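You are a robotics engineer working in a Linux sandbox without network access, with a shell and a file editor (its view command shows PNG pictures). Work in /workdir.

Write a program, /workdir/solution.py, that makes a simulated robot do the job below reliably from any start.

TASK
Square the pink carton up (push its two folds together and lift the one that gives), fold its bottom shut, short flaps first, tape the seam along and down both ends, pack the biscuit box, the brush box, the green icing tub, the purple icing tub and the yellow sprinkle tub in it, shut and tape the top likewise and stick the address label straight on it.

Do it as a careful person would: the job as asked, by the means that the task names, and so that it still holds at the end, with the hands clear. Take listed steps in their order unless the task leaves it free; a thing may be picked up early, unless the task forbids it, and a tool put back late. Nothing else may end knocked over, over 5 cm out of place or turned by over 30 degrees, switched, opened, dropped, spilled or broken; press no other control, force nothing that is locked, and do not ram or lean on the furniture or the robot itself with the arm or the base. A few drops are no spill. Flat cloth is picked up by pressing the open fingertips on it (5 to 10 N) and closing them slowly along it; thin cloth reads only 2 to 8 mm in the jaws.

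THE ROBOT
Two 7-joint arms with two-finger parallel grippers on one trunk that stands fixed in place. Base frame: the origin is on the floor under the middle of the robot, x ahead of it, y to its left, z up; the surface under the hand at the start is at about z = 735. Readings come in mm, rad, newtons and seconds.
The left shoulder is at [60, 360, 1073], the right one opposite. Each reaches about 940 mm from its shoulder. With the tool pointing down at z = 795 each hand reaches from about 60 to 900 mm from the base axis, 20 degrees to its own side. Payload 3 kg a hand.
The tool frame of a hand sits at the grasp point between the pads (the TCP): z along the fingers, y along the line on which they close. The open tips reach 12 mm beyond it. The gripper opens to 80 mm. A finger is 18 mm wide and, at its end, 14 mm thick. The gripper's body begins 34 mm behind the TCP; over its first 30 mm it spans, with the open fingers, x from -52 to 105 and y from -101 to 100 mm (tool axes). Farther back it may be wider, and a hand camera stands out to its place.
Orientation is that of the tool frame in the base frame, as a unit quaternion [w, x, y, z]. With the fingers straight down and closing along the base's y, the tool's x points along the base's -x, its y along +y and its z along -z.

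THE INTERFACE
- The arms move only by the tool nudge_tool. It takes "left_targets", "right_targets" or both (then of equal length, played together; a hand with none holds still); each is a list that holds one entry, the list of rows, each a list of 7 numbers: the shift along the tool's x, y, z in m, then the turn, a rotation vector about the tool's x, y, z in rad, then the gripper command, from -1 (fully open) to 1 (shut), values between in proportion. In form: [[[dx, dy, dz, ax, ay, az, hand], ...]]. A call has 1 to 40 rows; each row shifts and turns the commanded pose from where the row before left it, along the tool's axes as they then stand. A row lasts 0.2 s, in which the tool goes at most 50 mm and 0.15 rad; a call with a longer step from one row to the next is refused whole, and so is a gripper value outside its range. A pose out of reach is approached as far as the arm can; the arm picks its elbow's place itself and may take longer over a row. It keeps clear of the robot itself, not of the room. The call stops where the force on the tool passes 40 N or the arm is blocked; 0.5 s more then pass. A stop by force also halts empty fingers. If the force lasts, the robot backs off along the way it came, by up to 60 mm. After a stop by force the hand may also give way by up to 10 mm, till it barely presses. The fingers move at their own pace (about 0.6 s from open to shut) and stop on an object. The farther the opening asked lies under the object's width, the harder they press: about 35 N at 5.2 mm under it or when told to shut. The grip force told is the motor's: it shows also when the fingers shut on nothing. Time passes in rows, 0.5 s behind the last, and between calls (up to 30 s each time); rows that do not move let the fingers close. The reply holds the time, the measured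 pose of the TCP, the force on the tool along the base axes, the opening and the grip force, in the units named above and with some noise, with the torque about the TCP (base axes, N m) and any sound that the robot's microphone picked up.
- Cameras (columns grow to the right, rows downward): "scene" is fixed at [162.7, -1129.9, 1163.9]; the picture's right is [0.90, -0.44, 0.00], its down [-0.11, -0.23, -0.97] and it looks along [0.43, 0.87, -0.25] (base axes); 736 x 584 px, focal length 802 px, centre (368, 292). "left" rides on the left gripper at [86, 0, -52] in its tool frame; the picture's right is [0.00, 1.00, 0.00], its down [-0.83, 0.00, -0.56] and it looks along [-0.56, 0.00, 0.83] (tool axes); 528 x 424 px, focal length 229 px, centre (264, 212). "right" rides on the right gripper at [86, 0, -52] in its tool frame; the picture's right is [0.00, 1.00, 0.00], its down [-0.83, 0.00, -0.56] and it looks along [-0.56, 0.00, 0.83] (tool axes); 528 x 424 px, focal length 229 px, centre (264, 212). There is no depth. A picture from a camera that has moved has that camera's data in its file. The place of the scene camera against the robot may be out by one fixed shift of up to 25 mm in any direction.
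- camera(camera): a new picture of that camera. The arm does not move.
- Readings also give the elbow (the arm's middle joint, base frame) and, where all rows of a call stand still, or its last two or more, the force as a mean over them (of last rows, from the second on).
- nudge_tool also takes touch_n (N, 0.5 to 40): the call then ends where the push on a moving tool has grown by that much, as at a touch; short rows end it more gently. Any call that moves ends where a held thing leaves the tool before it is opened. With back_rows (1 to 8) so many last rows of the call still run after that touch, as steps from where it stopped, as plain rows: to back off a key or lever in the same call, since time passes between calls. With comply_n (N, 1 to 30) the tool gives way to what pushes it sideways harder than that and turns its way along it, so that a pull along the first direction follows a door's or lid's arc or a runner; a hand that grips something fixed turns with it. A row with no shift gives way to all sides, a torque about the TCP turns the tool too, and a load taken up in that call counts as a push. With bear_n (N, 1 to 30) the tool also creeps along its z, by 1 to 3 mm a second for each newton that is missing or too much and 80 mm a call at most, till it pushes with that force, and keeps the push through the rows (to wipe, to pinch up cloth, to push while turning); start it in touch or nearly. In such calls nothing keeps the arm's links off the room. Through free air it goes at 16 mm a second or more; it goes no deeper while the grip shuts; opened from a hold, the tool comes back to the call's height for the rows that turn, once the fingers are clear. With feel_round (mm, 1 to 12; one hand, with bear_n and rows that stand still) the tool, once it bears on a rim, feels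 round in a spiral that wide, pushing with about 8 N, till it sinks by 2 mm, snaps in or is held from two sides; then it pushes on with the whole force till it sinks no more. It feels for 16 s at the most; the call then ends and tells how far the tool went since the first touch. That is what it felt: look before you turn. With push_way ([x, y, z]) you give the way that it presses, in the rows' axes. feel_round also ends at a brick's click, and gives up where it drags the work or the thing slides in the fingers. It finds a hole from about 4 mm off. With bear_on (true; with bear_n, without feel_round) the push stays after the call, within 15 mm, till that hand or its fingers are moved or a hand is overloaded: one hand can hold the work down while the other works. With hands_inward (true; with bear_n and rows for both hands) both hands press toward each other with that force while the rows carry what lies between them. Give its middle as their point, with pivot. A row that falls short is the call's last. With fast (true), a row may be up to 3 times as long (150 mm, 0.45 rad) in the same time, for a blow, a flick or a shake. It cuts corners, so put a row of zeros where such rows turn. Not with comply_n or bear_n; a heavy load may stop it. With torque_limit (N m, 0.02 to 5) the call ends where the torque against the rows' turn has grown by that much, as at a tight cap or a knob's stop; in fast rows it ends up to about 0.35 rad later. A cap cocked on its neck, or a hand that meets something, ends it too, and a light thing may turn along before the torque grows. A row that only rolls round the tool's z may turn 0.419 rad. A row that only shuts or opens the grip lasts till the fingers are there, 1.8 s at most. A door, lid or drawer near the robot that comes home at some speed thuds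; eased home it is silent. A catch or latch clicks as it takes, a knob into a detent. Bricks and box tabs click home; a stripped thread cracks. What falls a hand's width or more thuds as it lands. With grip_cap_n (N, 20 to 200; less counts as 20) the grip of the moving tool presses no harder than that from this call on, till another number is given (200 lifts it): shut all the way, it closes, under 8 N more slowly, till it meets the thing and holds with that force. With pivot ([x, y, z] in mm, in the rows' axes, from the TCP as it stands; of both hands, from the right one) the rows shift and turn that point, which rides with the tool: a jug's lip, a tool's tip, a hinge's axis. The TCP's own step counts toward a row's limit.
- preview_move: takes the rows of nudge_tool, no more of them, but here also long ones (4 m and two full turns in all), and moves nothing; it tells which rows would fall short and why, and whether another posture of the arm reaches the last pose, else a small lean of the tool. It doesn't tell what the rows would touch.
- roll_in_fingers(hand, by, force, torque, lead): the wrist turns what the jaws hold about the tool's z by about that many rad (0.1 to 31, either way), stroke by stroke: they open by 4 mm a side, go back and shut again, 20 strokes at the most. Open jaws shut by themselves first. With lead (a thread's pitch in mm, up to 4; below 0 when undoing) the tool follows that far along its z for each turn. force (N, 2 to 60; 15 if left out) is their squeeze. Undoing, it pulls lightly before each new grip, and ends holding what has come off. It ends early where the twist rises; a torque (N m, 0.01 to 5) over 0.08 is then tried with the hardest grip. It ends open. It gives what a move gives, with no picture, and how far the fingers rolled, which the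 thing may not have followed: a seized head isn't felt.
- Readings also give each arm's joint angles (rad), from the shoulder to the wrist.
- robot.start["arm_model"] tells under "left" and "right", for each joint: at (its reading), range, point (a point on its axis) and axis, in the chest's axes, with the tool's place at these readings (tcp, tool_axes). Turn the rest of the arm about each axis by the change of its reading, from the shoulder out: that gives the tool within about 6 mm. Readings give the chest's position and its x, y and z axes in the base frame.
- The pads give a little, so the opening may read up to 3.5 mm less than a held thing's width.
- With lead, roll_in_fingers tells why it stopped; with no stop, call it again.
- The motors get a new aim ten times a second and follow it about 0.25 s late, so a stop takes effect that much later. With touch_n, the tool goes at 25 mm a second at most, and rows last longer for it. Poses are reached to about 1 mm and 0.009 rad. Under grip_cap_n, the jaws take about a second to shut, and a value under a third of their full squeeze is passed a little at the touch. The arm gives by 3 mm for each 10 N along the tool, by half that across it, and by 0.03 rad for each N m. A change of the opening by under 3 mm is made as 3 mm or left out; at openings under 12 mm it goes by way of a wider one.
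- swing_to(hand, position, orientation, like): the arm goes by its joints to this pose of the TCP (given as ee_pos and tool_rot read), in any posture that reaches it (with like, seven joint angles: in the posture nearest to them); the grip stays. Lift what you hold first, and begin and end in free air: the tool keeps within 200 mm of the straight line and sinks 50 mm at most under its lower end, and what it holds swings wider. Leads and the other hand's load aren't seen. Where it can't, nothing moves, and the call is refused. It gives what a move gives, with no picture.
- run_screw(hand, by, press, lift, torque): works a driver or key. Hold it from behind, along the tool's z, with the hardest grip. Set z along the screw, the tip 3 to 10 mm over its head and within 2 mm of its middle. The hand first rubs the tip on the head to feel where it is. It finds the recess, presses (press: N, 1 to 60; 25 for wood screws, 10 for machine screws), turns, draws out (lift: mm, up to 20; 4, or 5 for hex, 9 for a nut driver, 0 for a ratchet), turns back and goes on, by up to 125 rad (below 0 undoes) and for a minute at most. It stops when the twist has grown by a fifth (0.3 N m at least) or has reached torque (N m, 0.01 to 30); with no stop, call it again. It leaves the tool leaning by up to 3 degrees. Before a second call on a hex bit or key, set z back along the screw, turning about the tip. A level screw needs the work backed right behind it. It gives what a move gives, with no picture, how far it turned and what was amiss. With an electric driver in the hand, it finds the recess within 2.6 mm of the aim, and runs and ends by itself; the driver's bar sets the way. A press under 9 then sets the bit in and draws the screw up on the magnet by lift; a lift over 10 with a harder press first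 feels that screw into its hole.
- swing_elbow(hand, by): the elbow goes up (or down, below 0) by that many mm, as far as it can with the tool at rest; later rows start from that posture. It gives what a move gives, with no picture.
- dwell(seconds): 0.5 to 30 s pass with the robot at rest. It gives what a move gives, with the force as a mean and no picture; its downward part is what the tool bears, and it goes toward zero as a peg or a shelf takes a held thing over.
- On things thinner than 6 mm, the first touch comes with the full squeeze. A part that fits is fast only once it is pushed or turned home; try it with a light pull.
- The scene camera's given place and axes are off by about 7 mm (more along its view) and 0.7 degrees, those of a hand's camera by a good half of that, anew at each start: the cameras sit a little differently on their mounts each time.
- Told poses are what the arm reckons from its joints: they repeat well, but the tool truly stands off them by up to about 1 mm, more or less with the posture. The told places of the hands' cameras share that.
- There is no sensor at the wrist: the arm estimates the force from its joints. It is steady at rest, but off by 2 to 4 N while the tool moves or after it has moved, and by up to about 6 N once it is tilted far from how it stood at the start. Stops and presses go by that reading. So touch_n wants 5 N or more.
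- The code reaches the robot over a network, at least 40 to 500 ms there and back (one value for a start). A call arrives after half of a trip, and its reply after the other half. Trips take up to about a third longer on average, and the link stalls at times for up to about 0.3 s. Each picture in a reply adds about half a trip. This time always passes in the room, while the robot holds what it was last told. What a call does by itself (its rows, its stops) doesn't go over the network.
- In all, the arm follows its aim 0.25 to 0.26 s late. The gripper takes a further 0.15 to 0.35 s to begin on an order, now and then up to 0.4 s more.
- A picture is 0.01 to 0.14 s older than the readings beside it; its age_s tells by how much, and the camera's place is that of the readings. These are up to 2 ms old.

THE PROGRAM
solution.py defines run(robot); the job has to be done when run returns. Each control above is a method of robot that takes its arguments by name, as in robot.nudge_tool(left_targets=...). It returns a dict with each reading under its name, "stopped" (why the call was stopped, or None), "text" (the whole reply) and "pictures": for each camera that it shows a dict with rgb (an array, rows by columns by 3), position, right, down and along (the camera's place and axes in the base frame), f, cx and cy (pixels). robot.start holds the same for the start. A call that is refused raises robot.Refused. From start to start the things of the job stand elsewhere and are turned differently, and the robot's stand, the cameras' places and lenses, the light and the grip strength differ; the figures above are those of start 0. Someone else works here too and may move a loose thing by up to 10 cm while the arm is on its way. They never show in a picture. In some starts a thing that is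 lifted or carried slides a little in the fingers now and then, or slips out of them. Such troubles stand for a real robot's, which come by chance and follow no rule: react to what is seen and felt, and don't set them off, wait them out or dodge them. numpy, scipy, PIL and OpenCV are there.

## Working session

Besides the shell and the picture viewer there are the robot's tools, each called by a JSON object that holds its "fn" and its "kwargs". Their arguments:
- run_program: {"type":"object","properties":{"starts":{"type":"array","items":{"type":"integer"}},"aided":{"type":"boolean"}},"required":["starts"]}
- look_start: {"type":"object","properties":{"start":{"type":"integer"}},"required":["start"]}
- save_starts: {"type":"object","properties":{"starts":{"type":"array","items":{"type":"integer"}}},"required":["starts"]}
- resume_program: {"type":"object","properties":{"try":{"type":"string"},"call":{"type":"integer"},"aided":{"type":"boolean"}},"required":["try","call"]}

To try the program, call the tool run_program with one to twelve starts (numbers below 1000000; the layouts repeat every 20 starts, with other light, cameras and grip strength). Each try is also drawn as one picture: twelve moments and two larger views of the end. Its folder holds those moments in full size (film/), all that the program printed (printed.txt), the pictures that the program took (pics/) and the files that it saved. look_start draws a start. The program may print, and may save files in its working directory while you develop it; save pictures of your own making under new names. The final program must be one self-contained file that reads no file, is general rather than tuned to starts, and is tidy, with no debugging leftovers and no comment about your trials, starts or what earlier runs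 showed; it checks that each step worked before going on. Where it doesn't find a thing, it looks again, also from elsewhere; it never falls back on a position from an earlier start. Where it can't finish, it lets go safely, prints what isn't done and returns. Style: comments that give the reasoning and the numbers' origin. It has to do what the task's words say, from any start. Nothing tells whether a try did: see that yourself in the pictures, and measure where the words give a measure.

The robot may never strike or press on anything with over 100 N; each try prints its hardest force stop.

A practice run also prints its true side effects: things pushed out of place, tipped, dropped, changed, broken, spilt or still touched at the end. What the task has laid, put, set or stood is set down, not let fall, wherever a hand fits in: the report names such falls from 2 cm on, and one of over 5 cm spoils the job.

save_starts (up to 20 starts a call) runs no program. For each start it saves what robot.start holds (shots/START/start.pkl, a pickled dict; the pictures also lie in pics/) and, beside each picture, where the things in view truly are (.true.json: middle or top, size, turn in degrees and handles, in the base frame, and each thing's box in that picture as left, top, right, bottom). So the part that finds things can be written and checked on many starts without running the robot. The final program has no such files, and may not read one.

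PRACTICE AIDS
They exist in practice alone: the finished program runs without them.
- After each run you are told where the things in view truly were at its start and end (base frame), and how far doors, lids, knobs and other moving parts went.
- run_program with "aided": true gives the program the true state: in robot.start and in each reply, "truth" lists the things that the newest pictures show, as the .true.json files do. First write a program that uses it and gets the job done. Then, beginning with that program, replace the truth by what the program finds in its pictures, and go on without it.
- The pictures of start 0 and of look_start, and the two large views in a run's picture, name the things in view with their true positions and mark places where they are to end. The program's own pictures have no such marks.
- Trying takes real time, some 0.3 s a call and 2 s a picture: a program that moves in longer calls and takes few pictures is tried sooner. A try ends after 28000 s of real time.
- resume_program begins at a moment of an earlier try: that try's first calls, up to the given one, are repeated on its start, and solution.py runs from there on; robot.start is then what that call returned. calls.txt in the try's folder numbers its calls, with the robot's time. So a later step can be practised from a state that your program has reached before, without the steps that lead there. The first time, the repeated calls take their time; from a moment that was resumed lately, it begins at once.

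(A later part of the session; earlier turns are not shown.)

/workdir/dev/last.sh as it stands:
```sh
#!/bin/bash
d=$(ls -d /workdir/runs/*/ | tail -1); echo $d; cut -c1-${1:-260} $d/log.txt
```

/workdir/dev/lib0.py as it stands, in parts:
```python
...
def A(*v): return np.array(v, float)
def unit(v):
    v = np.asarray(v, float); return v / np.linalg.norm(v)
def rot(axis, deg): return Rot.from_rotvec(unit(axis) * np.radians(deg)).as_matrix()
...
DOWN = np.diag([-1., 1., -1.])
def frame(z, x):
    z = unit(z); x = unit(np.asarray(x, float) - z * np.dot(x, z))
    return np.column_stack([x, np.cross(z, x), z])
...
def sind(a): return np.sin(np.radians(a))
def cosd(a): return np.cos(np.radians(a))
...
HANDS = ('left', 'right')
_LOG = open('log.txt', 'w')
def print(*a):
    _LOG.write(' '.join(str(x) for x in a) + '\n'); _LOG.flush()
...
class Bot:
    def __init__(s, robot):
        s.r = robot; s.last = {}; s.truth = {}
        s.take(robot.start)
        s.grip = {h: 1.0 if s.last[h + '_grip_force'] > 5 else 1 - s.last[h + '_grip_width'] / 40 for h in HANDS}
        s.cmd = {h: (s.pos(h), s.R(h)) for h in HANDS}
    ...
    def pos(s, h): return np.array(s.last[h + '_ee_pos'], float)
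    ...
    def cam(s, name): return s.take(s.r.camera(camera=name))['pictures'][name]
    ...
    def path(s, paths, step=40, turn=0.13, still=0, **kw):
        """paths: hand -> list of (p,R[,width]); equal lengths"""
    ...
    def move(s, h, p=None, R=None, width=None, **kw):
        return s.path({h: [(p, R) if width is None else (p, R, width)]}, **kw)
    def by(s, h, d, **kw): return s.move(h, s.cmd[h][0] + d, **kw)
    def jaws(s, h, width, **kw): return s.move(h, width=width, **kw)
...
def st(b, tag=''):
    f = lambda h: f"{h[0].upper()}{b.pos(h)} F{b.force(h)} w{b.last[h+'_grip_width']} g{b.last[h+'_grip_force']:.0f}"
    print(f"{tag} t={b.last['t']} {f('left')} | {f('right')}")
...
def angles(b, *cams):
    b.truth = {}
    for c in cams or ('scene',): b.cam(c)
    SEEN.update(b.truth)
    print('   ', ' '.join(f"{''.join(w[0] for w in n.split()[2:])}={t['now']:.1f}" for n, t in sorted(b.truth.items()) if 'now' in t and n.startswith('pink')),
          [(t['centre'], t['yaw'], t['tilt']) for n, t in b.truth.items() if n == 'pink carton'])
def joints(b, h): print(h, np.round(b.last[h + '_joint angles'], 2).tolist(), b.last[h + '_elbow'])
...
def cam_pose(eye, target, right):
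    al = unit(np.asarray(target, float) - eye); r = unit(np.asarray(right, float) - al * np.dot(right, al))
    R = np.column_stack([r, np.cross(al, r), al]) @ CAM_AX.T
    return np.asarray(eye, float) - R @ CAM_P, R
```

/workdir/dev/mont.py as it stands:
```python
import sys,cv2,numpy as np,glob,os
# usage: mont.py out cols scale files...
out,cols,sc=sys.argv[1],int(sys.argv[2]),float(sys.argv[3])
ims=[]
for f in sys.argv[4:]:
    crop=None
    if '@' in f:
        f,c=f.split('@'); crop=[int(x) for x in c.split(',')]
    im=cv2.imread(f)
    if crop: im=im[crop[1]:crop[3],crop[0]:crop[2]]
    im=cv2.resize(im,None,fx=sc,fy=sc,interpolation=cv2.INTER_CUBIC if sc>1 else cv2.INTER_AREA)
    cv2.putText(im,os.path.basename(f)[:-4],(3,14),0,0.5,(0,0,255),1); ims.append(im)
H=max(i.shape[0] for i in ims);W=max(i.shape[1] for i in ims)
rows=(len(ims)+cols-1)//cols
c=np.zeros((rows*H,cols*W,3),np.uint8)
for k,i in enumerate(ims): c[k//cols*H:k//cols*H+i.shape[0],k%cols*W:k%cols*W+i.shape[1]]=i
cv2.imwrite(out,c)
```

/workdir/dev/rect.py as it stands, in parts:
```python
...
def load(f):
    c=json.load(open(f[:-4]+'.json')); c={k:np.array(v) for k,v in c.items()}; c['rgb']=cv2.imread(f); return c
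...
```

```bash
cd /workdir && cat > dev/e3.py <<'EOF'
def run(robot):
    b = Bot(robot)
    c = b.truth['pink carton']; o = A(*c['centre'][:2], 0); a = np.radians(c['yaw'])
    u = A(np.cos(a), np.sin(a), 0); v = np.cross(Z, u)
    RLf = lambda l: frame(-Z * cosd(l) + u * sind(l), -u)
    RR = frame(-Z * cosd(15) - u * sind(15), -u)
    P = lambda uu, z, vv=0: o + u * uu + v * vv + Z * z
    L = lambda uu, z, l=4: (P(uu, z) - RLf(l) @ A(-9, 0, 12.4), RLf(l))
    Rr = lambda uu, z: (P(uu, z) - RR @ A(9,0,12.4), RR)
    b.path({'left': [(*L(-125, 880), 0), L(-125, 760)], 'right': [(*Rr(266, 880), 0), Rr(266, 760)]})
    b.path({'left': [L(-125, 736.5)], 'right': [Rr(266, 745)]}, step=10); st(b)
    b.path({'left': [L(-105 + 11, 736.5)], 'right': [Rr(255 - 11, 745)]}, step=5, still=3); st(b)
    arc = lambda th, ov: Rr(105 + 150 * cosd(th) - ov, 739.5 + 150 * sind(th))
    b.path({'right': [arc(th, 11) for th in (4, 6, 8)]}, step=3); st(b); angles(b)
    b.path({'right': [arc(th, 0) for th in (12, 16, 20)], 'left': [L(-105+k, 736.5) for k in (6, 3, 0)]}, step=4); st(b); angles(b)
    b.path({'right': [arc(th, 0) for th in (25, 30)]}, step=4); st(b); angles(b)
    # hand under the right wall from here on
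    for th in (40, 50, 60):
        b.path({'right': [Rr(105 + 140 * cosd(th) + 3, 738 + 140 * sind(th))], 'left': [L(-107, 736.5 + 18*sind(18), 18)]}, step=4, still=2); st(b, th); angles(b)
    b.path({'right': [Rr(105 + 140 * cosd(th) + 3, 738 + 140 * sind(th)) for th in (50,40,30,20)]}, step=4, still=2); st(b, 'back'); angles(b)
    b.by('right', u*30, step=4); st(b, 'back'); angles(b)
EOF
cat dev/lib0.py dev/e3.py > solution.py
```

```text
(no output)
```

{"fn": "run_program", "kwargs": {"starts": [4], "aided": true}}

```text
start 4: the program ran to its end; ended at 33 s after 19 calls; force stops 0; side effects: none; picture: runs/010_start4/film.png
truly, at the start (base frame, mm): pink carton middle [505.0, 48.0, 737.0], turned -88.0 degrees; biscuit box middle [765.0, 119.0, 752.0], turned -30.0 degrees; pink carton inside top [460.0, 46.0, 813.0], turned -88.0 degrees; brush box middle [735.0, -85.0, 745.0], turned -105.0 degrees; green icing tub middle [747.0, -213.0, 753.0], turned -69.0 degrees; purple icing tub middle [537.0, 416.0, 753.0], turned -84.0 degrees; yellow sprinkle tub middle [409.0, 281.0, 753.0], turned -60.0 degrees; address label middle [744.0, 262.0, 810.0], turned -62.0 degrees; pink carton back top flap middle [600.0, -98.0, 746.0], turned to 0.0 degrees (shut 90.0, open 0.0); pink carton right top flap middle [597.0, -128.0, 739.0], turned to -0.0 degrees (shut 90.0, open 0.0); pink carton back wall middle [511.0, -102.0, 746.0], turned to 178.0 degrees (shut 90.0, open 0.0); pink carton right wall middle [513.0, -132.0, 739.0], turned to 2.0 degrees (shut 90.0, open 0.0); pink carton back bottom flap middle [423.0, -106.0, 746.0], turned to 0.0 degrees (shut 90.0, open 0.0); pink carton right bottom flap middle [428.0, -136.0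, 739.0], turned to -0.0 degrees (shut 90.0, open 0.0); pink carton front top flap middle [594.0, 52.0, 737.0], turned to 0.0 degrees (shut 90.0, open 0.0); red tape gun middle [541.0, -348.0, 764.0], turned 9.0 degrees
truly, at the end (base frame, mm): pink carton middle [505.0, 48.0, 737.0], turned -88.0 degrees; biscuit box middle [765.0, 119.0, 752.0], turned -30.0 degrees; pink carton inside top [460.0, 47.0, 813.0], turned -88.0 degrees; brush box middle [735.0, -85.0, 745.0], turned -105.0 degrees; green icing tub middle [747.0, -213.0, 753.0], turned -69.0 degrees; purple icing tub middle [537.0, 416.0, 753.0], turned -84.0 degrees; yellow sprinkle tub middle [409.0, 281.0, 753.0], turned -60.0 degrees; address label middle [744.0, 262.0, 810.0], turned -62.0 degrees; pink carton left wall middle [503.0, 83.0, 765.0], turned to 19.3 degrees (shut 90.0, open 0.0); pink carton right wall middle [510.0, -128.0, 762.0], turned to 19.3 degrees (shut 90.0, open 0.0); pink carton left top flap middle [588.0, 86.0, 765.0], turned to 0.0 degrees (shut 90.0, open 0.0); pink carton left bottom flap middle [418.0, 80.0, 765.0], turned to 0.0 degrees (shut 90.0, open 0.0); red tape gun middle [541.0, -348.0, 764.0], turned 9.0 degrees; pink carton right top flap middle [595.0, -125.0, 762.0], turned to -0.0 degrees (shut 90.0, open 0.0); pink carton right bottom flap middle [426.0, -131.0, 762.0], turned to -0.0 degrees (shut 90.0, open 0.0); pink carton back wall middle [509.0, -93.0, 790.0], turned to 160.7 degrees (shut 90.0, open 0.0)
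truly, parts that move: pink carton back top flap turns from 90 (shut) to 0 (open) degrees: 0 at the start, 0 to 0 on the way, 0 at the end; pink carton right top flap turns from 90 (shut) to 0 (open) degrees: -0 at the start, -0 to -0 on the way, -0 at the end; pink carton back wall turns from 90 (shut) to 0 (open) degrees: 178 at the start, 121.6 to 178 on the way, 160.7 at the end; pink carton right wall turns from 90 (shut) to 0 (open) degrees: 2 at the start, 2 to 58.4 on the way, 19.3 at the end; pink carton back bottom flap turns from 90 (shut) to 0 (open) degrees: 0 at the start, 0 to 0 on the way, 0 at the end; pink carton right bottom flap turns from 90 (shut) to 0 (open) degrees: -0 at the start, -0 to -0 on the way, -0 at the end; pink carton front top flap turns from 90 (shut) to 0 (open) degrees: 0 at the start, 0 to 0 on the way, 0 at the end; pink carton left wall turns from 90 (shut) to 0 (open) degrees: 2 at the start, 2 to 58.5 on the way, 19.3 at the end
```

```bash
cd /workdir && dev/last.sh; d=$(ls -d runs/*/ | tail -1); python3 dev/mont.py v/a.png 3 0.8 $(ls $d/pics/*.png | tail -6)
```

```text
/workdir/runs/010_start4/
 t=4.9 L[500.5 182.7 748.4] F[-2.1  0.2  0.6] w0.0 g19 | R[ 515.2 -230.4  754.7] F[ 1.9 -0.8  0.7] w0.0 g18
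 t=7.6 L[501.9 161.5 748.2] F[-2.7 25.2  2.9] w0.0 g19 | R[ 515.1 -218.8  755.3] F[  2.9 -24.9   0.6] w0.0 g18
 t=9.4 L[501.9 161.4 748.2] F[-2.6 24.9  2.5] w0.0 g18 | R[ 515.5 -217.3  770.5] F[  1.4 -23.4   2.2] w0.0 g19
    bw=171.5 lbf=0.0 ltf=0.0 lw=8.5 rbf=-0.0 rtf=-0.0 rw=8.5 [([505.0, 47.0, 737.0], -88.0, 0)]
 t=12.4 L[501.1 163.6 748.2] F[-0.5  1.4  1.4] w0.0 g19 | R[ 514.  -213.1  800.3] F[ 1.4 -5.7  0.7] w0.0 g19
    bw=172.3 lbf=0.0 ltf=0.0 lw=7.7 rbf=-0.0 rtf=-0.0 rw=7.7 [([504.0, 49.0, 746.0], -88.0, 5)]
 t=14.9 L[500.7 165.9 748.1] F[-2.   8.3  1.8] w0.0 g19 | R[ 514.2 -202.5  824.3] F[ 2.  -9.3  2.4] w0.0 g19
    bw=159.9 ftf=0.0 lbf=0.0 ltf=0.0 lw=20.1 rbf=-0.0 rtf=-0.0 rw=20.1 [([504.0, 50.0, 744.0], -88.0, 4)]
40 t=17.4 L[501.3 169.8 750.7] F[-1.1  7.4 -1.3] w0.0 g19 | R[ 514.2 -183.5  838.9] F[ 1.3 -7.8  5. ] w0.0 g19
    btf=0.0 bw=141.2 lbf=0.0 ltf=0.0 lw=38.8 rbf=-0.0 rtf=-0.0 rw=38.8 [([505.0, 52.0, 740.0], -88.0, 2)]
50 t=20.1 L[501.4 170.  751.4] F[-0.1  8.5 -2.5] w0.0 g19 | R[ 513.8 -166.2  857.7] F[  0.7 -10.    7.8] w0.0 g19
    btf=0.0 bw=131.3 lbf=0.0 ltf=0.0 lw=48.7 rbf=-0.0 rtf=-0.0 rw=48.7 [([505.0, 52.0, 740.0], -88.0, 2)]
60 t=22.8 L[501.4 170.4 751.4] F[-0.2  9.5 -2.5] w0.0 g19 | R[ 513.5 -146.8  873.1] F[  3.3 -11.3  12.2] w0.0 g18
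    btf=0.0 bw=121.6 lbf=0.0 ltf=0.0 lw=58.5 rbf=-0.0 rtf=-0.0 rw=58.4 [([505.0, 52.0, 740.0], -88.0, 2)]
back t=29.8 L[501.7 169.2 751.8] F[ 0.1  6.3 -1.3] w0.0 g19 | R[ 514.5 -206.8  796.2] F[ 1.  -8.5  4.5] w0.0 g19
    btf=0.0 bw=160.0 lbf=0.0 ltf=0.0 lw=20.0 rbf=-0.0 rtf=-0.0 rw=20.0 [([505.0, 52.0, 739.0], -88.0, 1)]
back t=32.3 L[501.2 166.9 751.4] F[-1.   0.9 -0.4] w0.0 g19 | R[ 514.9 -234.5  795.3] F[ 1.4 -1.8 -0.3] w0.0 g19
    bw=160.7 lbf=0.0 ltf=0.0 lw=19.3 rbf=-0.0 rtf=-0.0 rw=19.3 [([505.0, 48.0, 737.0], -88.0, 0)]
```

View /workdir/v/a.png

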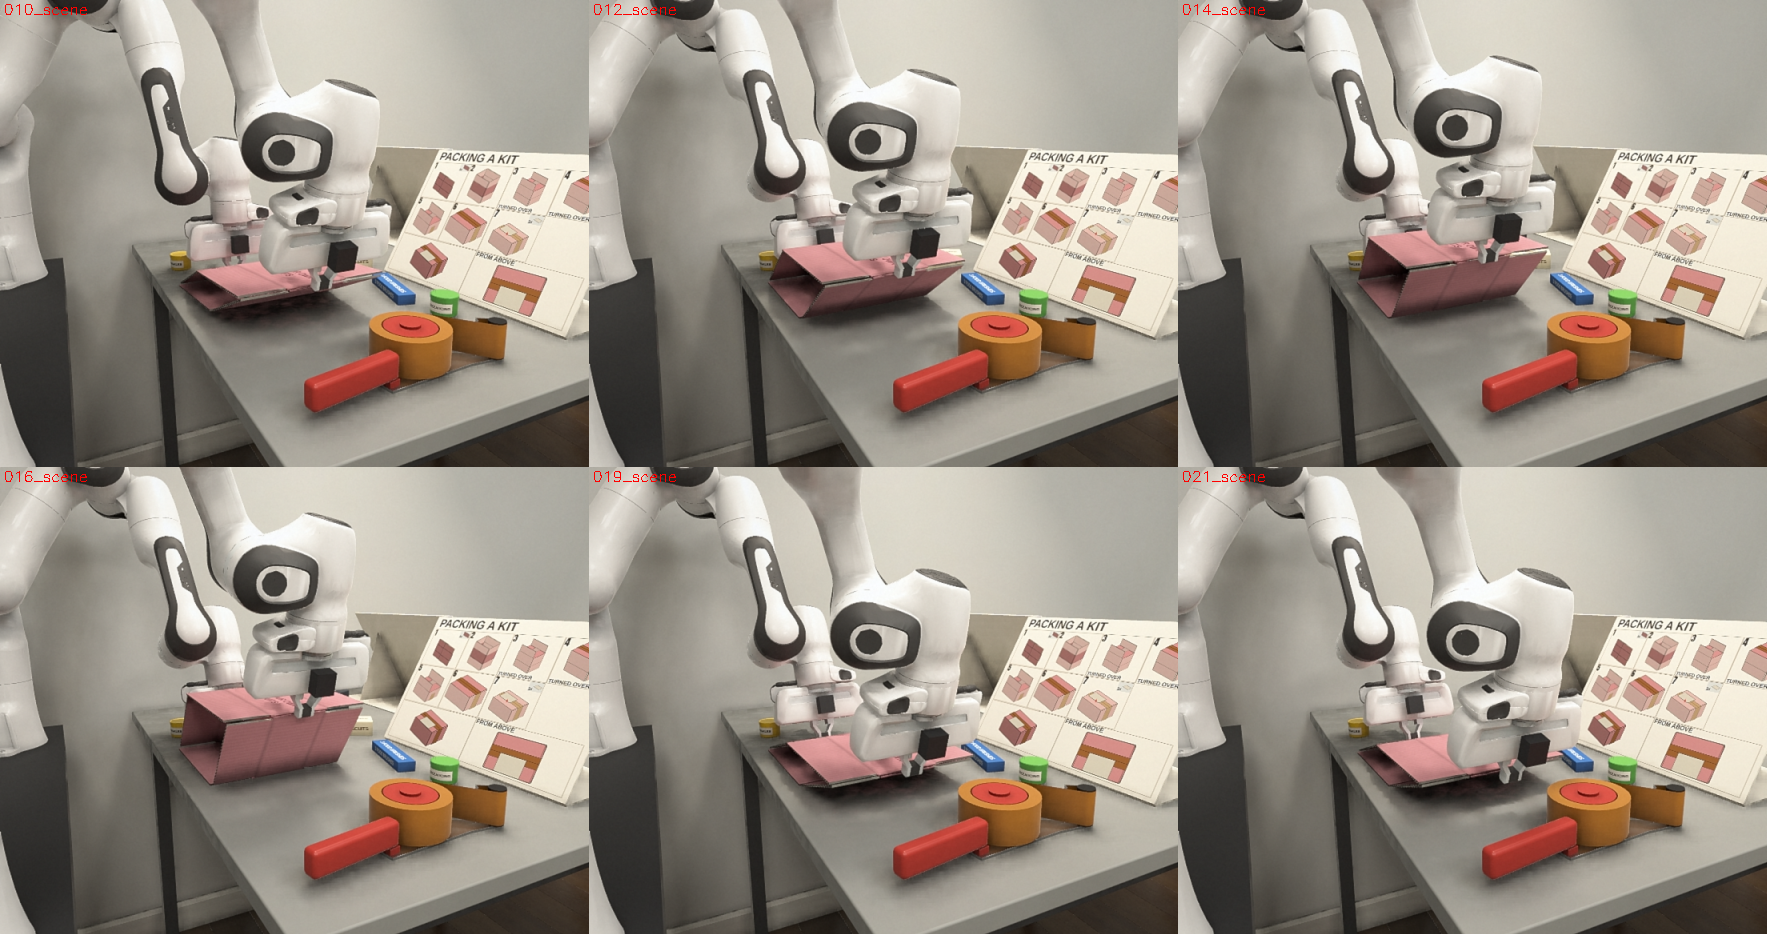

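```bash
cd /workdir && cat > dev/kin.py <<'EOF'
class Kin:
    def __init__(s, model, chest):
        s.q0 = np.array(model['at']); s.lim = np.array(model['range'])
        s.pt = np.array(model['point']) + chest; s.ax = np.array([unit(a) for a in model['axis']])
        s.tcp = np.array(model['tcp']) + chest; s.R0 = np.array(model['tool_axes']).T
    def fk(s, q):
        """TCP, tool axes, joint points, joint axes"""
        Rs = Rot.from_rotvec(s.ax * (q - s.q0)[:, None]).as_matrix()
        R = np.eye(3); t = np.zeros(3); pts = np.empty((7, 3)); axs = np.empty((7, 3))
        for i in range(7):
            pts[i] = R @ s.pt[i] + t; axs[i] = R @ s.ax[i]
            R = R @ Rs[i]; t = pts[i] - R @ s.pt[i]
        return R @ s.tcp + t, R @ s.R0, pts, axs
    def ik(s, p, R, q, pull=0.0, iters=60):
        q = np.array(q, float); mid = s.lim.mean(1); half = (s.lim[:, 1] - s.lim[:, 0]) / 2
        for k in range(iters):
            P, Q, pts, axs = s.fk(q)
            e = np.r_[(p - P) / 300, Rot.from_matrix(R @ Q.T).as_rotvec()]
            J = np.vstack([np.cross(axs, P - pts).T / 300, axs.T])
            Ji = J.T @ np.linalg.inv(J @ J.T + 1e-3 * np.eye(6))
            dq = Ji @ e
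            if pull and k < iters - 10:
                dq += (np.eye(7) - Ji @ J) @ (-pull * ((q - mid) / half) ** 7)
            elif np.abs(e).max() < 1e-3: break
            q = np.clip(q + dq * min(1, 0.4 / (np.abs(dq).max() + 1e-9)), s.lim[:, 0], s.lim[:, 1])
        return q, np.abs(e).max()
    def margin(s, q): return np.minimum(q - s.lim[:, 0], s.lim[:, 1] - q)
EOF
cat > dev/off.py <<'EOF'
import pickle, os
os.chdir('/workdir')
src=open('dev/lib0.py').read().replace("_LOG = open('log.txt', 'w')","import sys; _LOG=sys.stdout")
exec(src); exec(open('dev/kin.py').read())
S0=pickle.load(open('shots/0/start.pkl','rb'))
K={h:Kin(S0['arm_model'][h],np.array(S0['chest position'])) for h in HANDS}
np.set_printoptions(precision=2,suppress=True,linewidth=200)
def best(h,p,R,n=12,seed=0):
    k=K[h]; rng=np.random.default_rng(seed); out=[]
    for i in range(n):
        q0=k.q0+(rng.normal(0,0.8,7) if i else 0)
        q,e=k.ik(np.array(p,float),R,np.clip(q0,k.lim[:,0],k.lim[:,1]),pull=0.5)
        if e<3e-3: out.append((k.margin(q).min(),q,k.fk(q)[2][3]))
    return sorted(out,key=lambda t:-t[0])
EOF
cat > /tmp/t.py <<'EOF'
exec(open('/workdir/dev/off.py').read())
# gun hand: tool z horizontal at azimuth az, tool x up, lean lam
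for x0 in (370,480,600):
  for az in (0,30,60,90):
    tz=A(cosd(az),sind(az),0); R0=frame(tz,Z); s=-R0[:,1]
    res=[]
    for top in (840,912):
      for ss,dz,lam in [(-120,-45,-33),(-100,12,-33),(0,12,10),(100,12,57),(120,-45,57),(120,-45,25)]:
        h=s*sind(lam)+Z*cosd(lam); R=frame(tz,h)
        roller=A(x0,-40,top+dz)+s*ss
        p=roller-R@A(-190,-30,0)
        o=best('right',p,R,5)
        res.append(f"{o[0][0]:.2f}" if o else ' -- ')
    print(x0,az,' '.join(res))
EOF
time python3 /tmp/t.py
```

```text
370 0  --   --  0.29 1.03 1.05 0.80  --   --  0.30 1.01 1.04 0.77
370 30 0.14 0.09 0.18 0.57 0.67 0.51 0.11 0.12 0.20 0.57 0.62 0.48
370 60 0.63 0.53 0.13  --  0.18 0.06 0.58 0.51 0.17  --   --   -- 
370 90 0.95 0.89 0.24  --   --   --  0.84 0.77 0.25  --   --   -- 
480 0 0.04 0.12 0.46 0.95 0.99 0.84 0.09 0.11 0.49 0.96 0.97 0.86
480 30 0.39 0.21  --  0.48 0.53 0.52 0.25 0.21  --  0.52 0.52 0.47
480 60 0.99 0.91 0.36  --  0.17  --  0.96 0.89 0.42  --   --   -- 
480 90 0.74 0.72 0.56 0.06 0.08 0.11 0.66 0.61 0.56 0.06 0.04 0.10
600 0 0.06  --  0.53 0.94 0.82 0.78  --  0.01 0.60 0.93 0.97 0.78
600 30 0.46 0.35  --  0.31 0.40 0.15 0.38 0.31  --  0.31 0.34 0.16
600 60 0.84 0.90 0.62  --  0.18 0.12 0.84 0.80 0.57  --   --  0.12
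600 90  --  0.41 0.94 0.29 0.29 0.44 0.28 0.33 0.94 0.25 0.23 0.41
real	0m8.664s
user	0m8.565s
sys	0m0.068s
```

```bash
cd /workdir && cat > dev/e4.py <<'EOF'
def gun_truth(b, *cams):
    b.truth = {}
    for c in cams or ('scene',): b.cam(c)
    print('   gun', b.truth.get('red tape gun'), [ (n, {k: v for k, v in t.items() if k != 'name'}) for n, t in b.truth.items() if 'tape' in n and n != 'red tape gun'])
def run(robot):
    b = Bot(robot)
    g = b.truth['red tape gun']; a = g['yaw']; gx = A(cosd(a), sind(a), 0)
    H = A(*g['handles'][0]); R = frame(-Z, -gx); p = H + gx * 45 + Z * 2
    b.path({'right': [(p + Z * 120, R, 50), (p + Z * 30, R)]})
    b.move('right', p, step=10); st(b)
    b.jaws('right', 0, still=4); st(b, 'gripped')
    b.by('right', Z * 20, step=4, still=3); st(b, 'lifted'); print(b.last['right_torque']); gun_truth(b)
    b.by('right', Z * 150, step=20, still=3); st(b, 'lifted'); print(b.last['right_torque']); gun_truth(b)
    b.move('left', A(560, 300, 1000))
    tz = A(cosd(10), sind(10), 0); s = np.cross(Z, tz)
    h = s * sind(30) + Z * cosd(30); R = frame(tz, h)
    b.path({'right': [(A(560, -300, 1050), None), (A(510, -60, 1020), R)]}, step=25, turn=0.08); st(b, 'upright'); joints(b, 'right'); gun_truth(b)
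    b.move('left', *cam_pose(A(400, 120, 930), A(510, -140, 860), -X * -1 @ rot(Z, 0))); joints(b, 'left'); gun_truth(b, 'left')
EOF
cat dev/lib0.py dev/e4.py > solution.py
```

```text
(no output)
```

{"fn": "run_program", "kwargs": {"starts": [4], "aided": true}}

```text
start 4: the program crashed; ended at 12 s after 8 calls; force stops 0; side effects: parcel gun is still touched; picture: runs/011_start4/film.png
truly, at the start (base frame, mm): pink carton middle [505.0, 48.0, 737.0], turned -88.0 degrees; biscuit box middle [765.0, 119.0, 752.0], turned -30.0 degrees; pink carton inside top [460.0, 46.0, 813.0], turned -88.0 degrees; brush box middle [735.0, -85.0, 745.0], turned -105.0 degrees; green icing tub middle [747.0, -213.0, 753.0], turned -69.0 degrees; purple icing tub middle [537.0, 416.0, 753.0], turned -84.0 degrees; yellow sprinkle tub middle [409.0, 281.0, 753.0], turned -60.0 degrees; address label middle [744.0, 262.0, 810.0], turned -62.0 degrees; pink carton back top flap middle [600.0, -98.0, 746.0], turned to 0.0 degrees (shut 90.0, open 0.0); pink carton right top flap middle [597.0, -128.0, 739.0], turned to -0.0 degrees (shut 90.0, open 0.0); pink carton back wall middle [511.0, -102.0, 746.0], turned to 178.0 degrees (shut 90.0, open 0.0); pink carton right wall middle [513.0, -132.0, 739.0], turned to 2.0 degrees (shut 90.0, open 0.0); pink carton back bottom flap middle [423.0, -106.0, 746.0], turned to 0.0 degrees (shut 90.0, open 0.0); pink carton right bottom flap middle [428.0, -136.0, 739.0], turned to -0.0 degrees (shut 90.0, open 0.0); pink carton front top flap middle [594.0, 52.0, 737.0], turned to 0.0 degrees (shut 90.0, open 0.0); red tape gun middle [541.0, -348.0, 764.0], turned 9.0 degrees
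truly, at the end (base frame, mm): pink carton middle [505.0, 48.0, 737.0], turned -88.0 degrees; biscuit box middle [765.0, 119.0, 752.0], turned -30.0 degrees; pink carton inside top [460.0, 46.0, 813.0], turned -88.0 degrees; brush box middle [735.0, -85.0, 745.0], turned -105.0 degrees; green icing tub middle [747.0, -213.0, 753.0], turned -69.0 degrees; purple icing tub middle [537.0, 416.0, 753.0], turned -84.0 degrees; yellow sprinkle tub middle [409.0, 281.0, 753.0], turned -60.0 degrees; address label middle [744.0, 262.0, 810.0], turned -62.0 degrees; red tape gun middle [539.0, -350.0, 917.0], turned 9.0 degrees; pink carton right wall middle [513.0, -132.0, 739.0], turned to 2.0 degrees (shut 90.0, open 0.0); pink carton right bottom flap middle [428.0, -136.0, 739.0], turned to -0.0 degrees (shut 90.0, open 0.0); pink carton right top flap middle [597.0, -128.0, 739.0], turned to -0.0 degrees (shut 90.0, open 0.0); pink carton back wall middle [511.0, -102.0, 746.0], turned to 178.0 degrees (shut 90.0, open 0.0); pink carton back bottom flap middle [423.0, -106.0, 746.0], turned to 0.0 degrees (shut 90.0, open 0.0); pink carton back top flap middle [600.0, -98.0, 746.0], turned to 0.0 degrees (shut 90.0, open 0.0); pink carton left wall middle [504.0, 78.0, 743.0], turned to 2.0 degrees (shut 90.0, open 0.0)
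truly, parts that move: pink carton back top flap turns from 90 (shut) to 0 (open) degrees: 0 at the start, 0 to 0 on the way, 0 at the end; pink carton right top flap turns from 90 (shut) to 0 (open) degrees: -0 at the start, -0 to -0 on the way, -0 at the end; pink carton back wall turns from 90 (shut) to 0 (open) degrees: 178 at the start, 178 to 178 on the way, 178 at the end; pink carton right wall turns from 90 (shut) to 0 (open) degrees: 2 at the start, 2 to 2 on the way, 2 at the end; pink carton back bottom flap turns from 90 (shut) to 0 (open) degrees: 0 at the start, 0 to 0 on the way, 0 at the end; pink carton right bottom flap turns from 90 (shut) to 0 (open) degrees: -0 at the start, -0 to -0 on the way, -0 at the end; pink carton front top flap turns from 90 (shut) to 0 (open) degrees: 0 at the start, 0 to 0 on the way, 0 at the end; pink carton left wall turns from 90 (shut) to 0 (open) degrees: 2 at the start, 2 to 2 on the way, 2 at the end
Traceback (most recent call last):
  File "solution.py", line 111, in run
    b.move('left', A(560, 300, 1000))
    ~~~~~~^^^^^^^^^^^^^^^^^^^^^^^^^^^
  File "solution.py", line 72, in move
    return s.path({h: [(p, R) if width is None else (p, R, width)]}, **kw)
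           ~~~~~~^^^^^^^^^^^^^^^^^^^^^^^^^^^^^^^^^^^^^^^^^^^^^^^^^^^^^^^^^
  File "solution.py", line 66, in path
    rep = s.take(s.r.nudge_tool(**args, **kw))
                 ~~~~~~~~~~~~~~^^^^^^^^^^^^^^
Refused: -1.0025 is not a number from -1 to 1
```

```bash
cd /workdir && dev/last.sh; d=$(ls -d runs/*/ | tail -1); python3 dev/mont.py v/a.png 2 1 $(ls $d/pics/*.png | tail -4)
```

```text
/workdir/runs/011_start4/
 t=4.1 L[ 516.1  284.5 1070.3] F[ 1.  -1.1 -1.7] w80.1 g0 | R[ 495.9 -374.1  765.7] F[ 1.1 -1.5  1. ] w50.1 g0
gripped t=6.2 L[ 516.2  284.5 1070.3] F[ 1.  -1.3 -1.7] w80.1 g0 | R[ 495.8 -373.9  765.6] F[ 0.8 -1.3  1.1] w22.1 g23
lifted t=8.4 L[ 516.2  284.4 1070.2] F[ 0.  -0.5 -0.1] w80.1 g0 | R[ 495.9 -374.3  785.8] F[ 1.5 -0.2 -3.7] w22.1 g24
[-0.12, 0.34, -0.12]
   gun {'name': 'red tape gun', 'centre': [541.0, -349.0, 779.0], 'size': [307.0, 125.0, 58.0], 'yaw': 9.0, 'tilt': 6, 'foot_top_z': [734.0, 823.0], 'handles': [[452.0, -381.0, 788.0]]} []
lifted t=11.5 L[ 516.2  284.4 1070.2] F[-0.3 -0.8  0.8] w80.1 g0 | R[ 496.4 -374.4  936. ] F[ 1.3 -1.4 -3.4] w22.1 g25
[0.07, 0.37, -0.05]
   gun {'name': 'red tape gun', 'centre': [539.0, -350.0, 917.0], 'size': [307.0, 125.0, 58.0], 'yaw': 9.0, 'tilt': 20, 'foot_top_z': [837.0, 997.0], 'handles': [[455.0, -381.0, 949.0]]} []
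```

View /workdir/v/a.png

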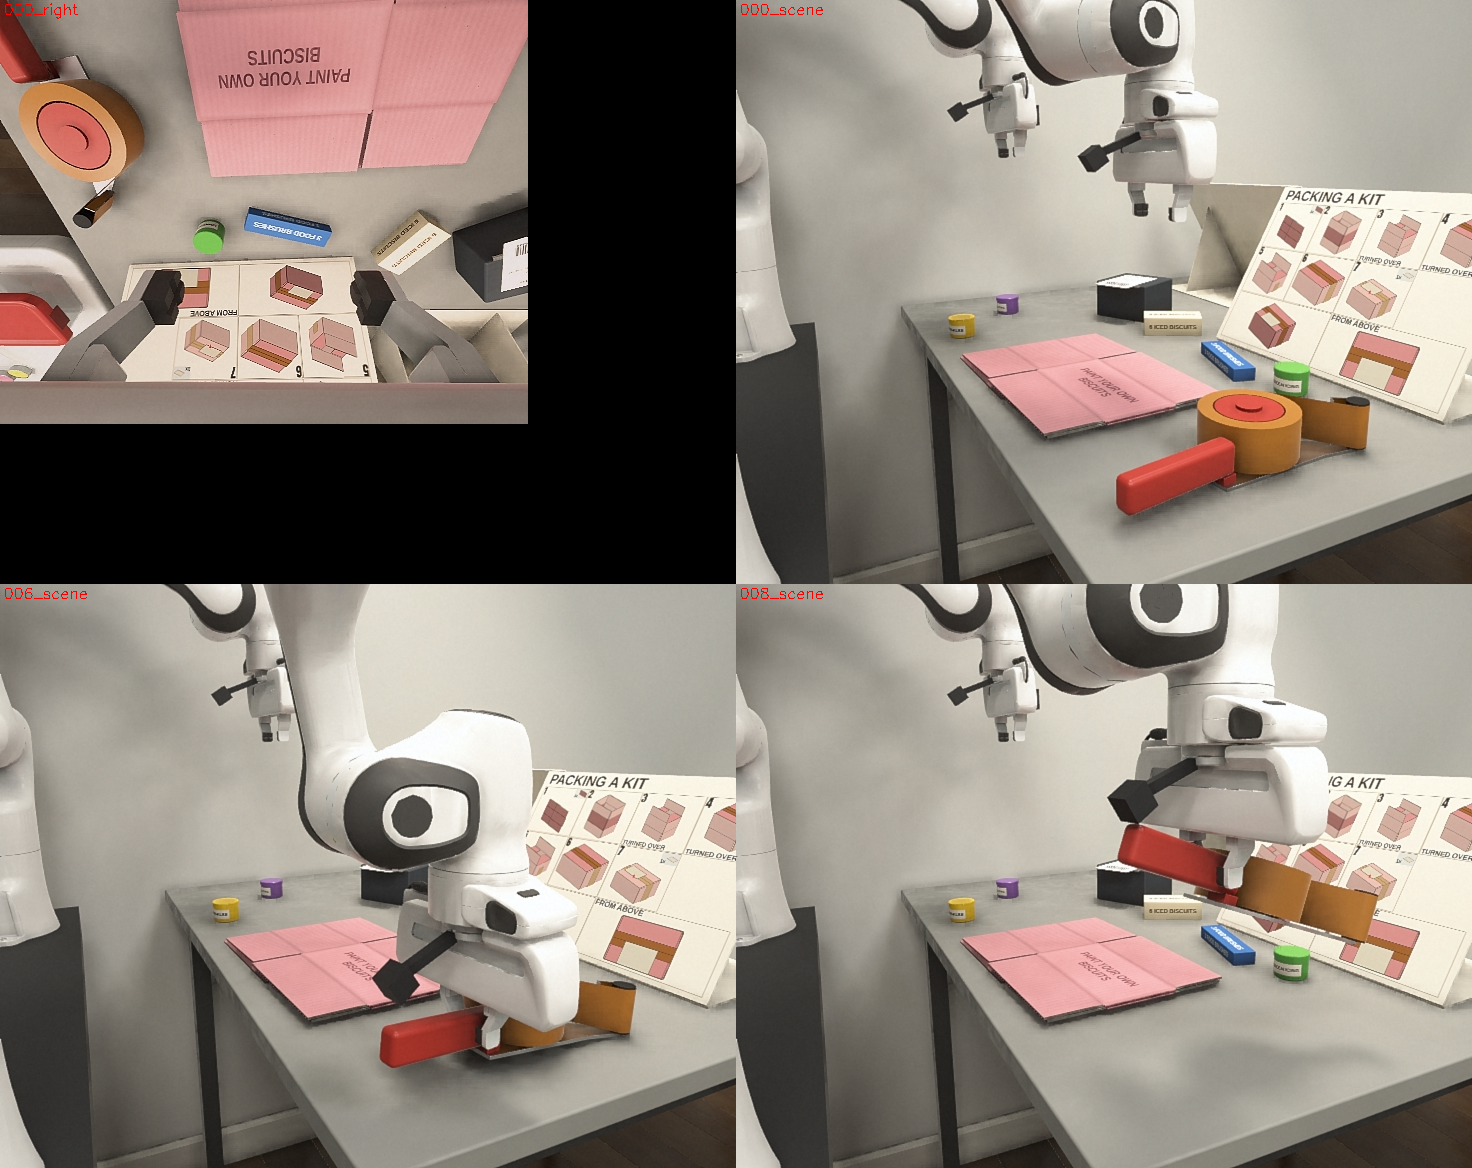

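```bash
cd /workdir && sed -i "s/else 1 - s.last\[h + '_grip_width'\] \/ 40 for/else float(np.clip(1 - s.last[h + '_grip_width'] \/ 40, -1, 1)) for/" dev/lib0.py && cat > dev/e4.py <<'EOF'
def gun_truth(b, *cams):
    b.truth = {}
    for c in cams or ('scene',): b.cam(c)
    g = b.truth.get('red tape gun')
    if g:
        R, p = b.R('right'), b.pos('right')
        print('   gun', g['centre'], g['yaw'], g['tilt'], 'in tool: centre', R.T @ (A(*g['centre']) - p), 'handle', R.T @ (A(*g['handles'][0]) - p), 'torque', b.last['right_torque'])
    print([ (n, {k: v for k, v in t.items() if k != 'name'}) for n, t in b.truth.items() if 'tape' in n and n != 'red tape gun'])
GRIP = A(42, 0, 0); ROLLER = A(235.7, -30.1, 0)
G2T = rot(Y, -19) @ DOWN      # tool axes in the gun's frame
def gun_pose(roller, s, lam):
    """roller centre, travel direction s, lean lam (deg, handle leading +)"""
    gx = -(s * sind(lam) + Z * cosd(lam)); gy = -(s * cosd(lam) - Z * sind(lam))
    G = np.column_stack([gx, gy, np.cross(gx, gy)])
    return roller + G @ (GRIP - ROLLER), G @ G2T
def run(robot):
    b = Bot(robot)
    g = b.truth['red tape gun']; G = rot(Z, g['yaw'])
    p = A(*g['handles'][0]) + G @ GRIP; R = G @ G2T
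    print(R)
    b.path({'right': [(p + Z * 120, R, 50), (p + Z * 30, R)]})
    b.move('right', p, step=5); st(b)
    b.jaws('right', 0, still=4); st(b, 'gripped'); gun_truth(b)
    b.by('right', Z * 20, step=4, still=3); st(b, 'lifted')
    b.by('right', Z * 150, step=20, still=3); st(b, 'lifted');  gun_truth(b)
    b.move('left', A(560, 300, 1000))
    s = A(-sind(10), cosd(10), 0)
    b.path({'right': [(A(560, -300, 1050), None), gun_pose(A(520, -170, 830), s, 15)]}, step=25, turn=0.08); st(b, 'upright'); joints(b, 'right'); gun_truth(b)
    b.move('right', *gun_pose(A(520, -170, 770), s, 15), step=10, still=3); st(b)
    b.by('right', -Z * 30, step=1.5, touch_n=6); st(b, 'touch'); gun_truth(b)
    for k in range(4):
        b.by('right', s * 25, step=4); st(b, 'drag'); gun_truth(b)
    b.by('right', Z * 30, step=4); st(b, 'lift'); gun_truth(b)
    angles(b)
EOF
cat dev/lib0.py dev/e4.py > solution.py
```

```text
(no output)
```

{"fn": "run_program", "kwargs": {"starts": [4], "aided": true}}

```text
start 4: the program ran to its end; ended at 44 s after 25 calls; force stops 0; side effects: parcel gun is still touched; picture: runs/012_start4/film.png
truly, at the start (base frame, mm): pink carton middle [505.0, 48.0, 737.0], turned -88.0 degrees; biscuit box middle [765.0, 119.0, 752.0], turned -30.0 degrees; pink carton inside top [460.0, 46.0, 813.0], turned -88.0 degrees; brush box middle [735.0, -85.0, 745.0], turned -105.0 degrees; green icing tub middle [747.0, -213.0, 753.0], turned -69.0 degrees; purple icing tub middle [537.0, 416.0, 753.0], turned -84.0 degrees; yellow sprinkle tub middle [409.0, 281.0, 753.0], turned -60.0 degrees; address label middle [744.0, 262.0, 810.0], turned -62.0 degrees; pink carton back top flap middle [600.0, -98.0, 746.0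], turned to 0.0 degrees (shut 90.0, open 0.0); pink carton right top flap middle [597.0, -128.0, 739.0], turned to -0.0 degrees (shut 90.0, open 0.0); pink carton back wall middle [511.0, -102.0, 746.0], turned to 178.0 degrees (shut 90.0, open 0.0); pink carton right wall middle [513.0, -132.0, 739.0], turned to 2.0 degrees (shut 90.0, open 0.0); pink carton back bottom flap middle [423.0, -106.0, 746.0], turned to 0.0 degrees (shut 90.0, open 0.0); pink carton right bottom flap middle [428.0, -136.0, 739.0], turned to -0.0 degrees (shut 90.0, open 0.0); pink carton front top flap middle [594.0, 52.0, 737.0], turned to 0.0 degrees (shut 90.0, open 0.0); red tape gun middle [541.0, -348.0, 764.0], turned 9.0 degrees
truly, at the end (base frame, mm): pink carton middle [505.0, 48.0, 737.0], turned -88.0 degrees; biscuit box middle [765.0, 119.0, 752.0], turned -30.0 degrees; pink carton inside top [460.0, 46.0, 813.0], turned -88.0 degrees; brush box middle [735.0, -85.0, 745.0], turned -105.0 degrees; green icing tub middle [747.0, -213.0, 753.0], turned -69.0 degrees; purple icing tub middle [537.0, 416.0, 753.0], turned -84.0 degrees; yellow sprinkle tub middle [409.0, 281.0, 753.0], turned -60.0 degrees; address label middle [744.0, 262.0, 810.0], turned -62.0 degrees; red tape gun middle [507.0, -79.0, 937.0], turned -66.0 degrees; pink carton back wall middle [511.0, -102.0, 746.0], turned to 178.0 degrees (shut 90.0, open 0.0); pink carton back bottom flap middle [423.0, -106.0, 746.0], turned to 0.0 degrees (shut 90.0, open 0.0); pink carton right wall middle [513.0, -132.0, 739.0], turned to 2.0 degrees (shut 90.0, open 0.0); pink carton back top flap middle [600.0, -98.0, 746.0], turned to 0.0 degrees (shut 90.0, open 0.0); pink carton right bottom flap middle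 [428.0, -136.0, 739.0], turned to 0.0 degrees (shut 90.0, open 0.0); pink carton left wall middle [504.0, 78.0, 743.0], turned to 2.0 degrees (shut 90.0, open 0.0); pink carton right top flap middle [597.0, -128.0, 739.0], turned to 0.0 degrees (shut 90.0, open 0.0)
truly, parts that move: pink carton back top flap turns from 90 (shut) to 0 (open) degrees: 0 at the start, 0 to 0 on the way, 0 at the end; pink carton right top flap turns from 90 (shut) to 0 (open) degrees: -0 at the start, -0 to -0 on the way, 0 at the end; pink carton back wall turns from 90 (shut) to 0 (open) degrees: 178 at the start, 178 to 178 on the way, 178 at the end; pink carton right wall turns from 90 (shut) to 0 (open) degrees: 2 at the start, 2 to 2 on the way, 2 at the end; pink carton back bottom flap turns from 90 (shut) to 0 (open) degrees: 0 at the start, 0 to 0 on the way, 0 at the end; pink carton right bottom flap turns from 90 (shut) to 0 (open) degrees: -0 at the start, -0 to -0 on the way, 0 at the end; pink carton front top flap turns from 90 (shut) to 0 (open) degrees: 0 at the start, 0 to 0 on the way, -0 at the end; pink carton left wall turns from 90 (shut) to 0 (open) degrees: 2 at the start, 2 to 2 on the way, 2 at the end
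```

```bash
cd /workdir && dev/last.sh; d=$(ls -d runs/*/ | tail -1); python3 dev/mont.py v/a.png 3 0.8 $(ls $d/pics/*.png | tail -9)
```

```text
/workdir/runs/012_start4/
[[-0.9 -0.2  0.3]
 [-0.1  1.   0.1]
 [-0.3  0.  -0.9]]
 t=4.9 L[ 516.2  284.1 1070.1] F[ 0.6 -0.7  0.7] w80.1 g0 | R[ 493.5 -374.4  763.5] F[ 1.1 -1.1  0.8] w50.1 g0
gripped t=7.0 L[ 516.2  284.2 1070.1] F[ 0.5 -0.6  0.7] w80.1 g0 | R[ 493.4 -374.3  763.7] F[ 0.  -0.9  0.5] w22.1 g24
   gun [542.0, -349.0, 764.0] 9.0 0 in tool: centre [-49.2  17.4  16.7] handle [ 39.5  -0.2 -14. ] torque [0.08, 0.19, 0.34]
[]
lifted t=9.5 L[ 516.2  284.1 1070.1] F[-0.1  0.2  1. ] w80.1 g0 | R[ 492.6 -374.3  783.7] F[ 0.3 -1.1 -2.6] w22.1 g24
lifted t=13.1 L[ 516.2  284.1 1070.1] F[ 0.8  0.  -0.4] w80.1 g0 | R[ 494.1 -374.2  933.9] F[ 0.8 -2.8 -2.2] w22.1 g23
   gun [542.0, -349.0, 930.0] 9.0 4 in tool: centre [-47.2  17.6  20.3] handle [ 38.3   0.6 -16.4] torque [0.09, 0.44, 0.06]
[]
upright t=25.1 L[560.6 299.8 999.8] F[-0.3  0.  -1.4] w80.1 g0 | R[ 516.5 -148.9 1025.8] F[ 1.3 -0.3 -3.9] w21.8 g24
right [-0.87, -1.17, 1.57, 2.51, 2.86, 0.27, 1.24] [-64.8, -84.9, 1196.1]
   gun [525.0, -178.0, 979.0] -66.0 94 in tool: centre [-49.2  16.8  20.3] handle [ 37.5   0.1 -15.7] torque [0.21, 0.07, 0.41]
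[]
 t=28.6 L[560.6 299.7 999.8] F[-0.4  0.  -1.6] w80.1 g0 | R[ 515.8 -149.9  964.9] F[ 1.  -1.3 -2.8] w21.8 g24
   >> stopped in row 11 (right hand): the force on the tool changed by as much as was asked; the commanded pose now lies on the row's line, as far along as the tool got
touch t=31.5 L[560.6 299.7 999.8] F[-1.4 -0.6 -0.9] w80.1 g0 | R[ 516.2 -149.6  952.1] F[ 1.6 -0.8 -2.5] w21.8 g24
   gun [524.0, -179.0, 906.0] -66.0 94 in tool: centre [-48.7  17.4  19.3] handle [ 37.9   0.3 -16.6] torque [0.12, 0.29, 0.37]
[]
drag t=34.0 L[560.6 299.7 999.9] F[-1.5 -0.5 -0.7] w80.1 g0 | R[ 511.5 -124.9  952.6] F[ 1.5 -2.1 -1.6] w21.8 g24
   gun [520.0, -154.0, 907.0] -66.0 94 in tool: centre [-48.   17.3  19.9] handle [ 38.6   0.2 -16.1] torque [0.04, -0.06, 0.43]
[]
drag t=36.3 L[560.5 299.7 999.9] F[-0.6  0.2 -0.1] w80.1 g0 | R[506.7 -99.9 953.2] F[ 0.  -2.1  6.7] w21.8 g24
   gun [515.0, -129.0, 908.0] -66.0 94 in tool: centre [-47.8  17.2  19.3] handle [ 38.1   0.2 -15.9] torque [-0.06, 0.3, 0.38]
[]
drag t=38.6 L[560.4 299.7 999.9] F[-0.7  0.1  0. ] w80.1 g0 | R[502.7 -75.4 953.8] F[ 1.2 -1.8  7.3] w22.1 g24
   gun [511.0, -105.0, 909.0] -66.0 94 in tool: centre [-47.7  17.4  19.4] handle [ 38.6   0.2 -16. ] torque [-0.27, 0.04, 0.16]
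[]
drag t=41.0 L[560.5 299.7 999.9] F[-0.7  0.1  0.1] w80.1 g0 | R[498.  -50.3 954.9] F[ 1.5 -1.8 10.2] w22.1 g24
   gun [506.0, -80.0, 909.0] -66.0 94 in tool: centre [-48.8  17.3  19.3] handle [ 38.4   0.1 -16.2] torque [-0.39, 0.29, 0.36]
[]
lift t=43.6 L[560.6 299.7 999.8] F[-0.9  0.4 -0.1] w80.1 g0 | R[498.2 -50.  982.6] F[ 2.3 -0.7 -3.2] w22.1 g24
   gun [507.0, -79.0, 936.0] -65.0 94 in tool: centre [-48.7  17.4  20.3] handle [ 37.6  -0.5 -16.3] torque [0.11, 0.32, 0.21]
[]
    bbf=0.0 btf=0.0 bw=178.0 lw=2.0 rbf=0.0 rtf=0.0 rw=2.0 [([505.0, 48.0, 737.0], -88.0, 0)]
```

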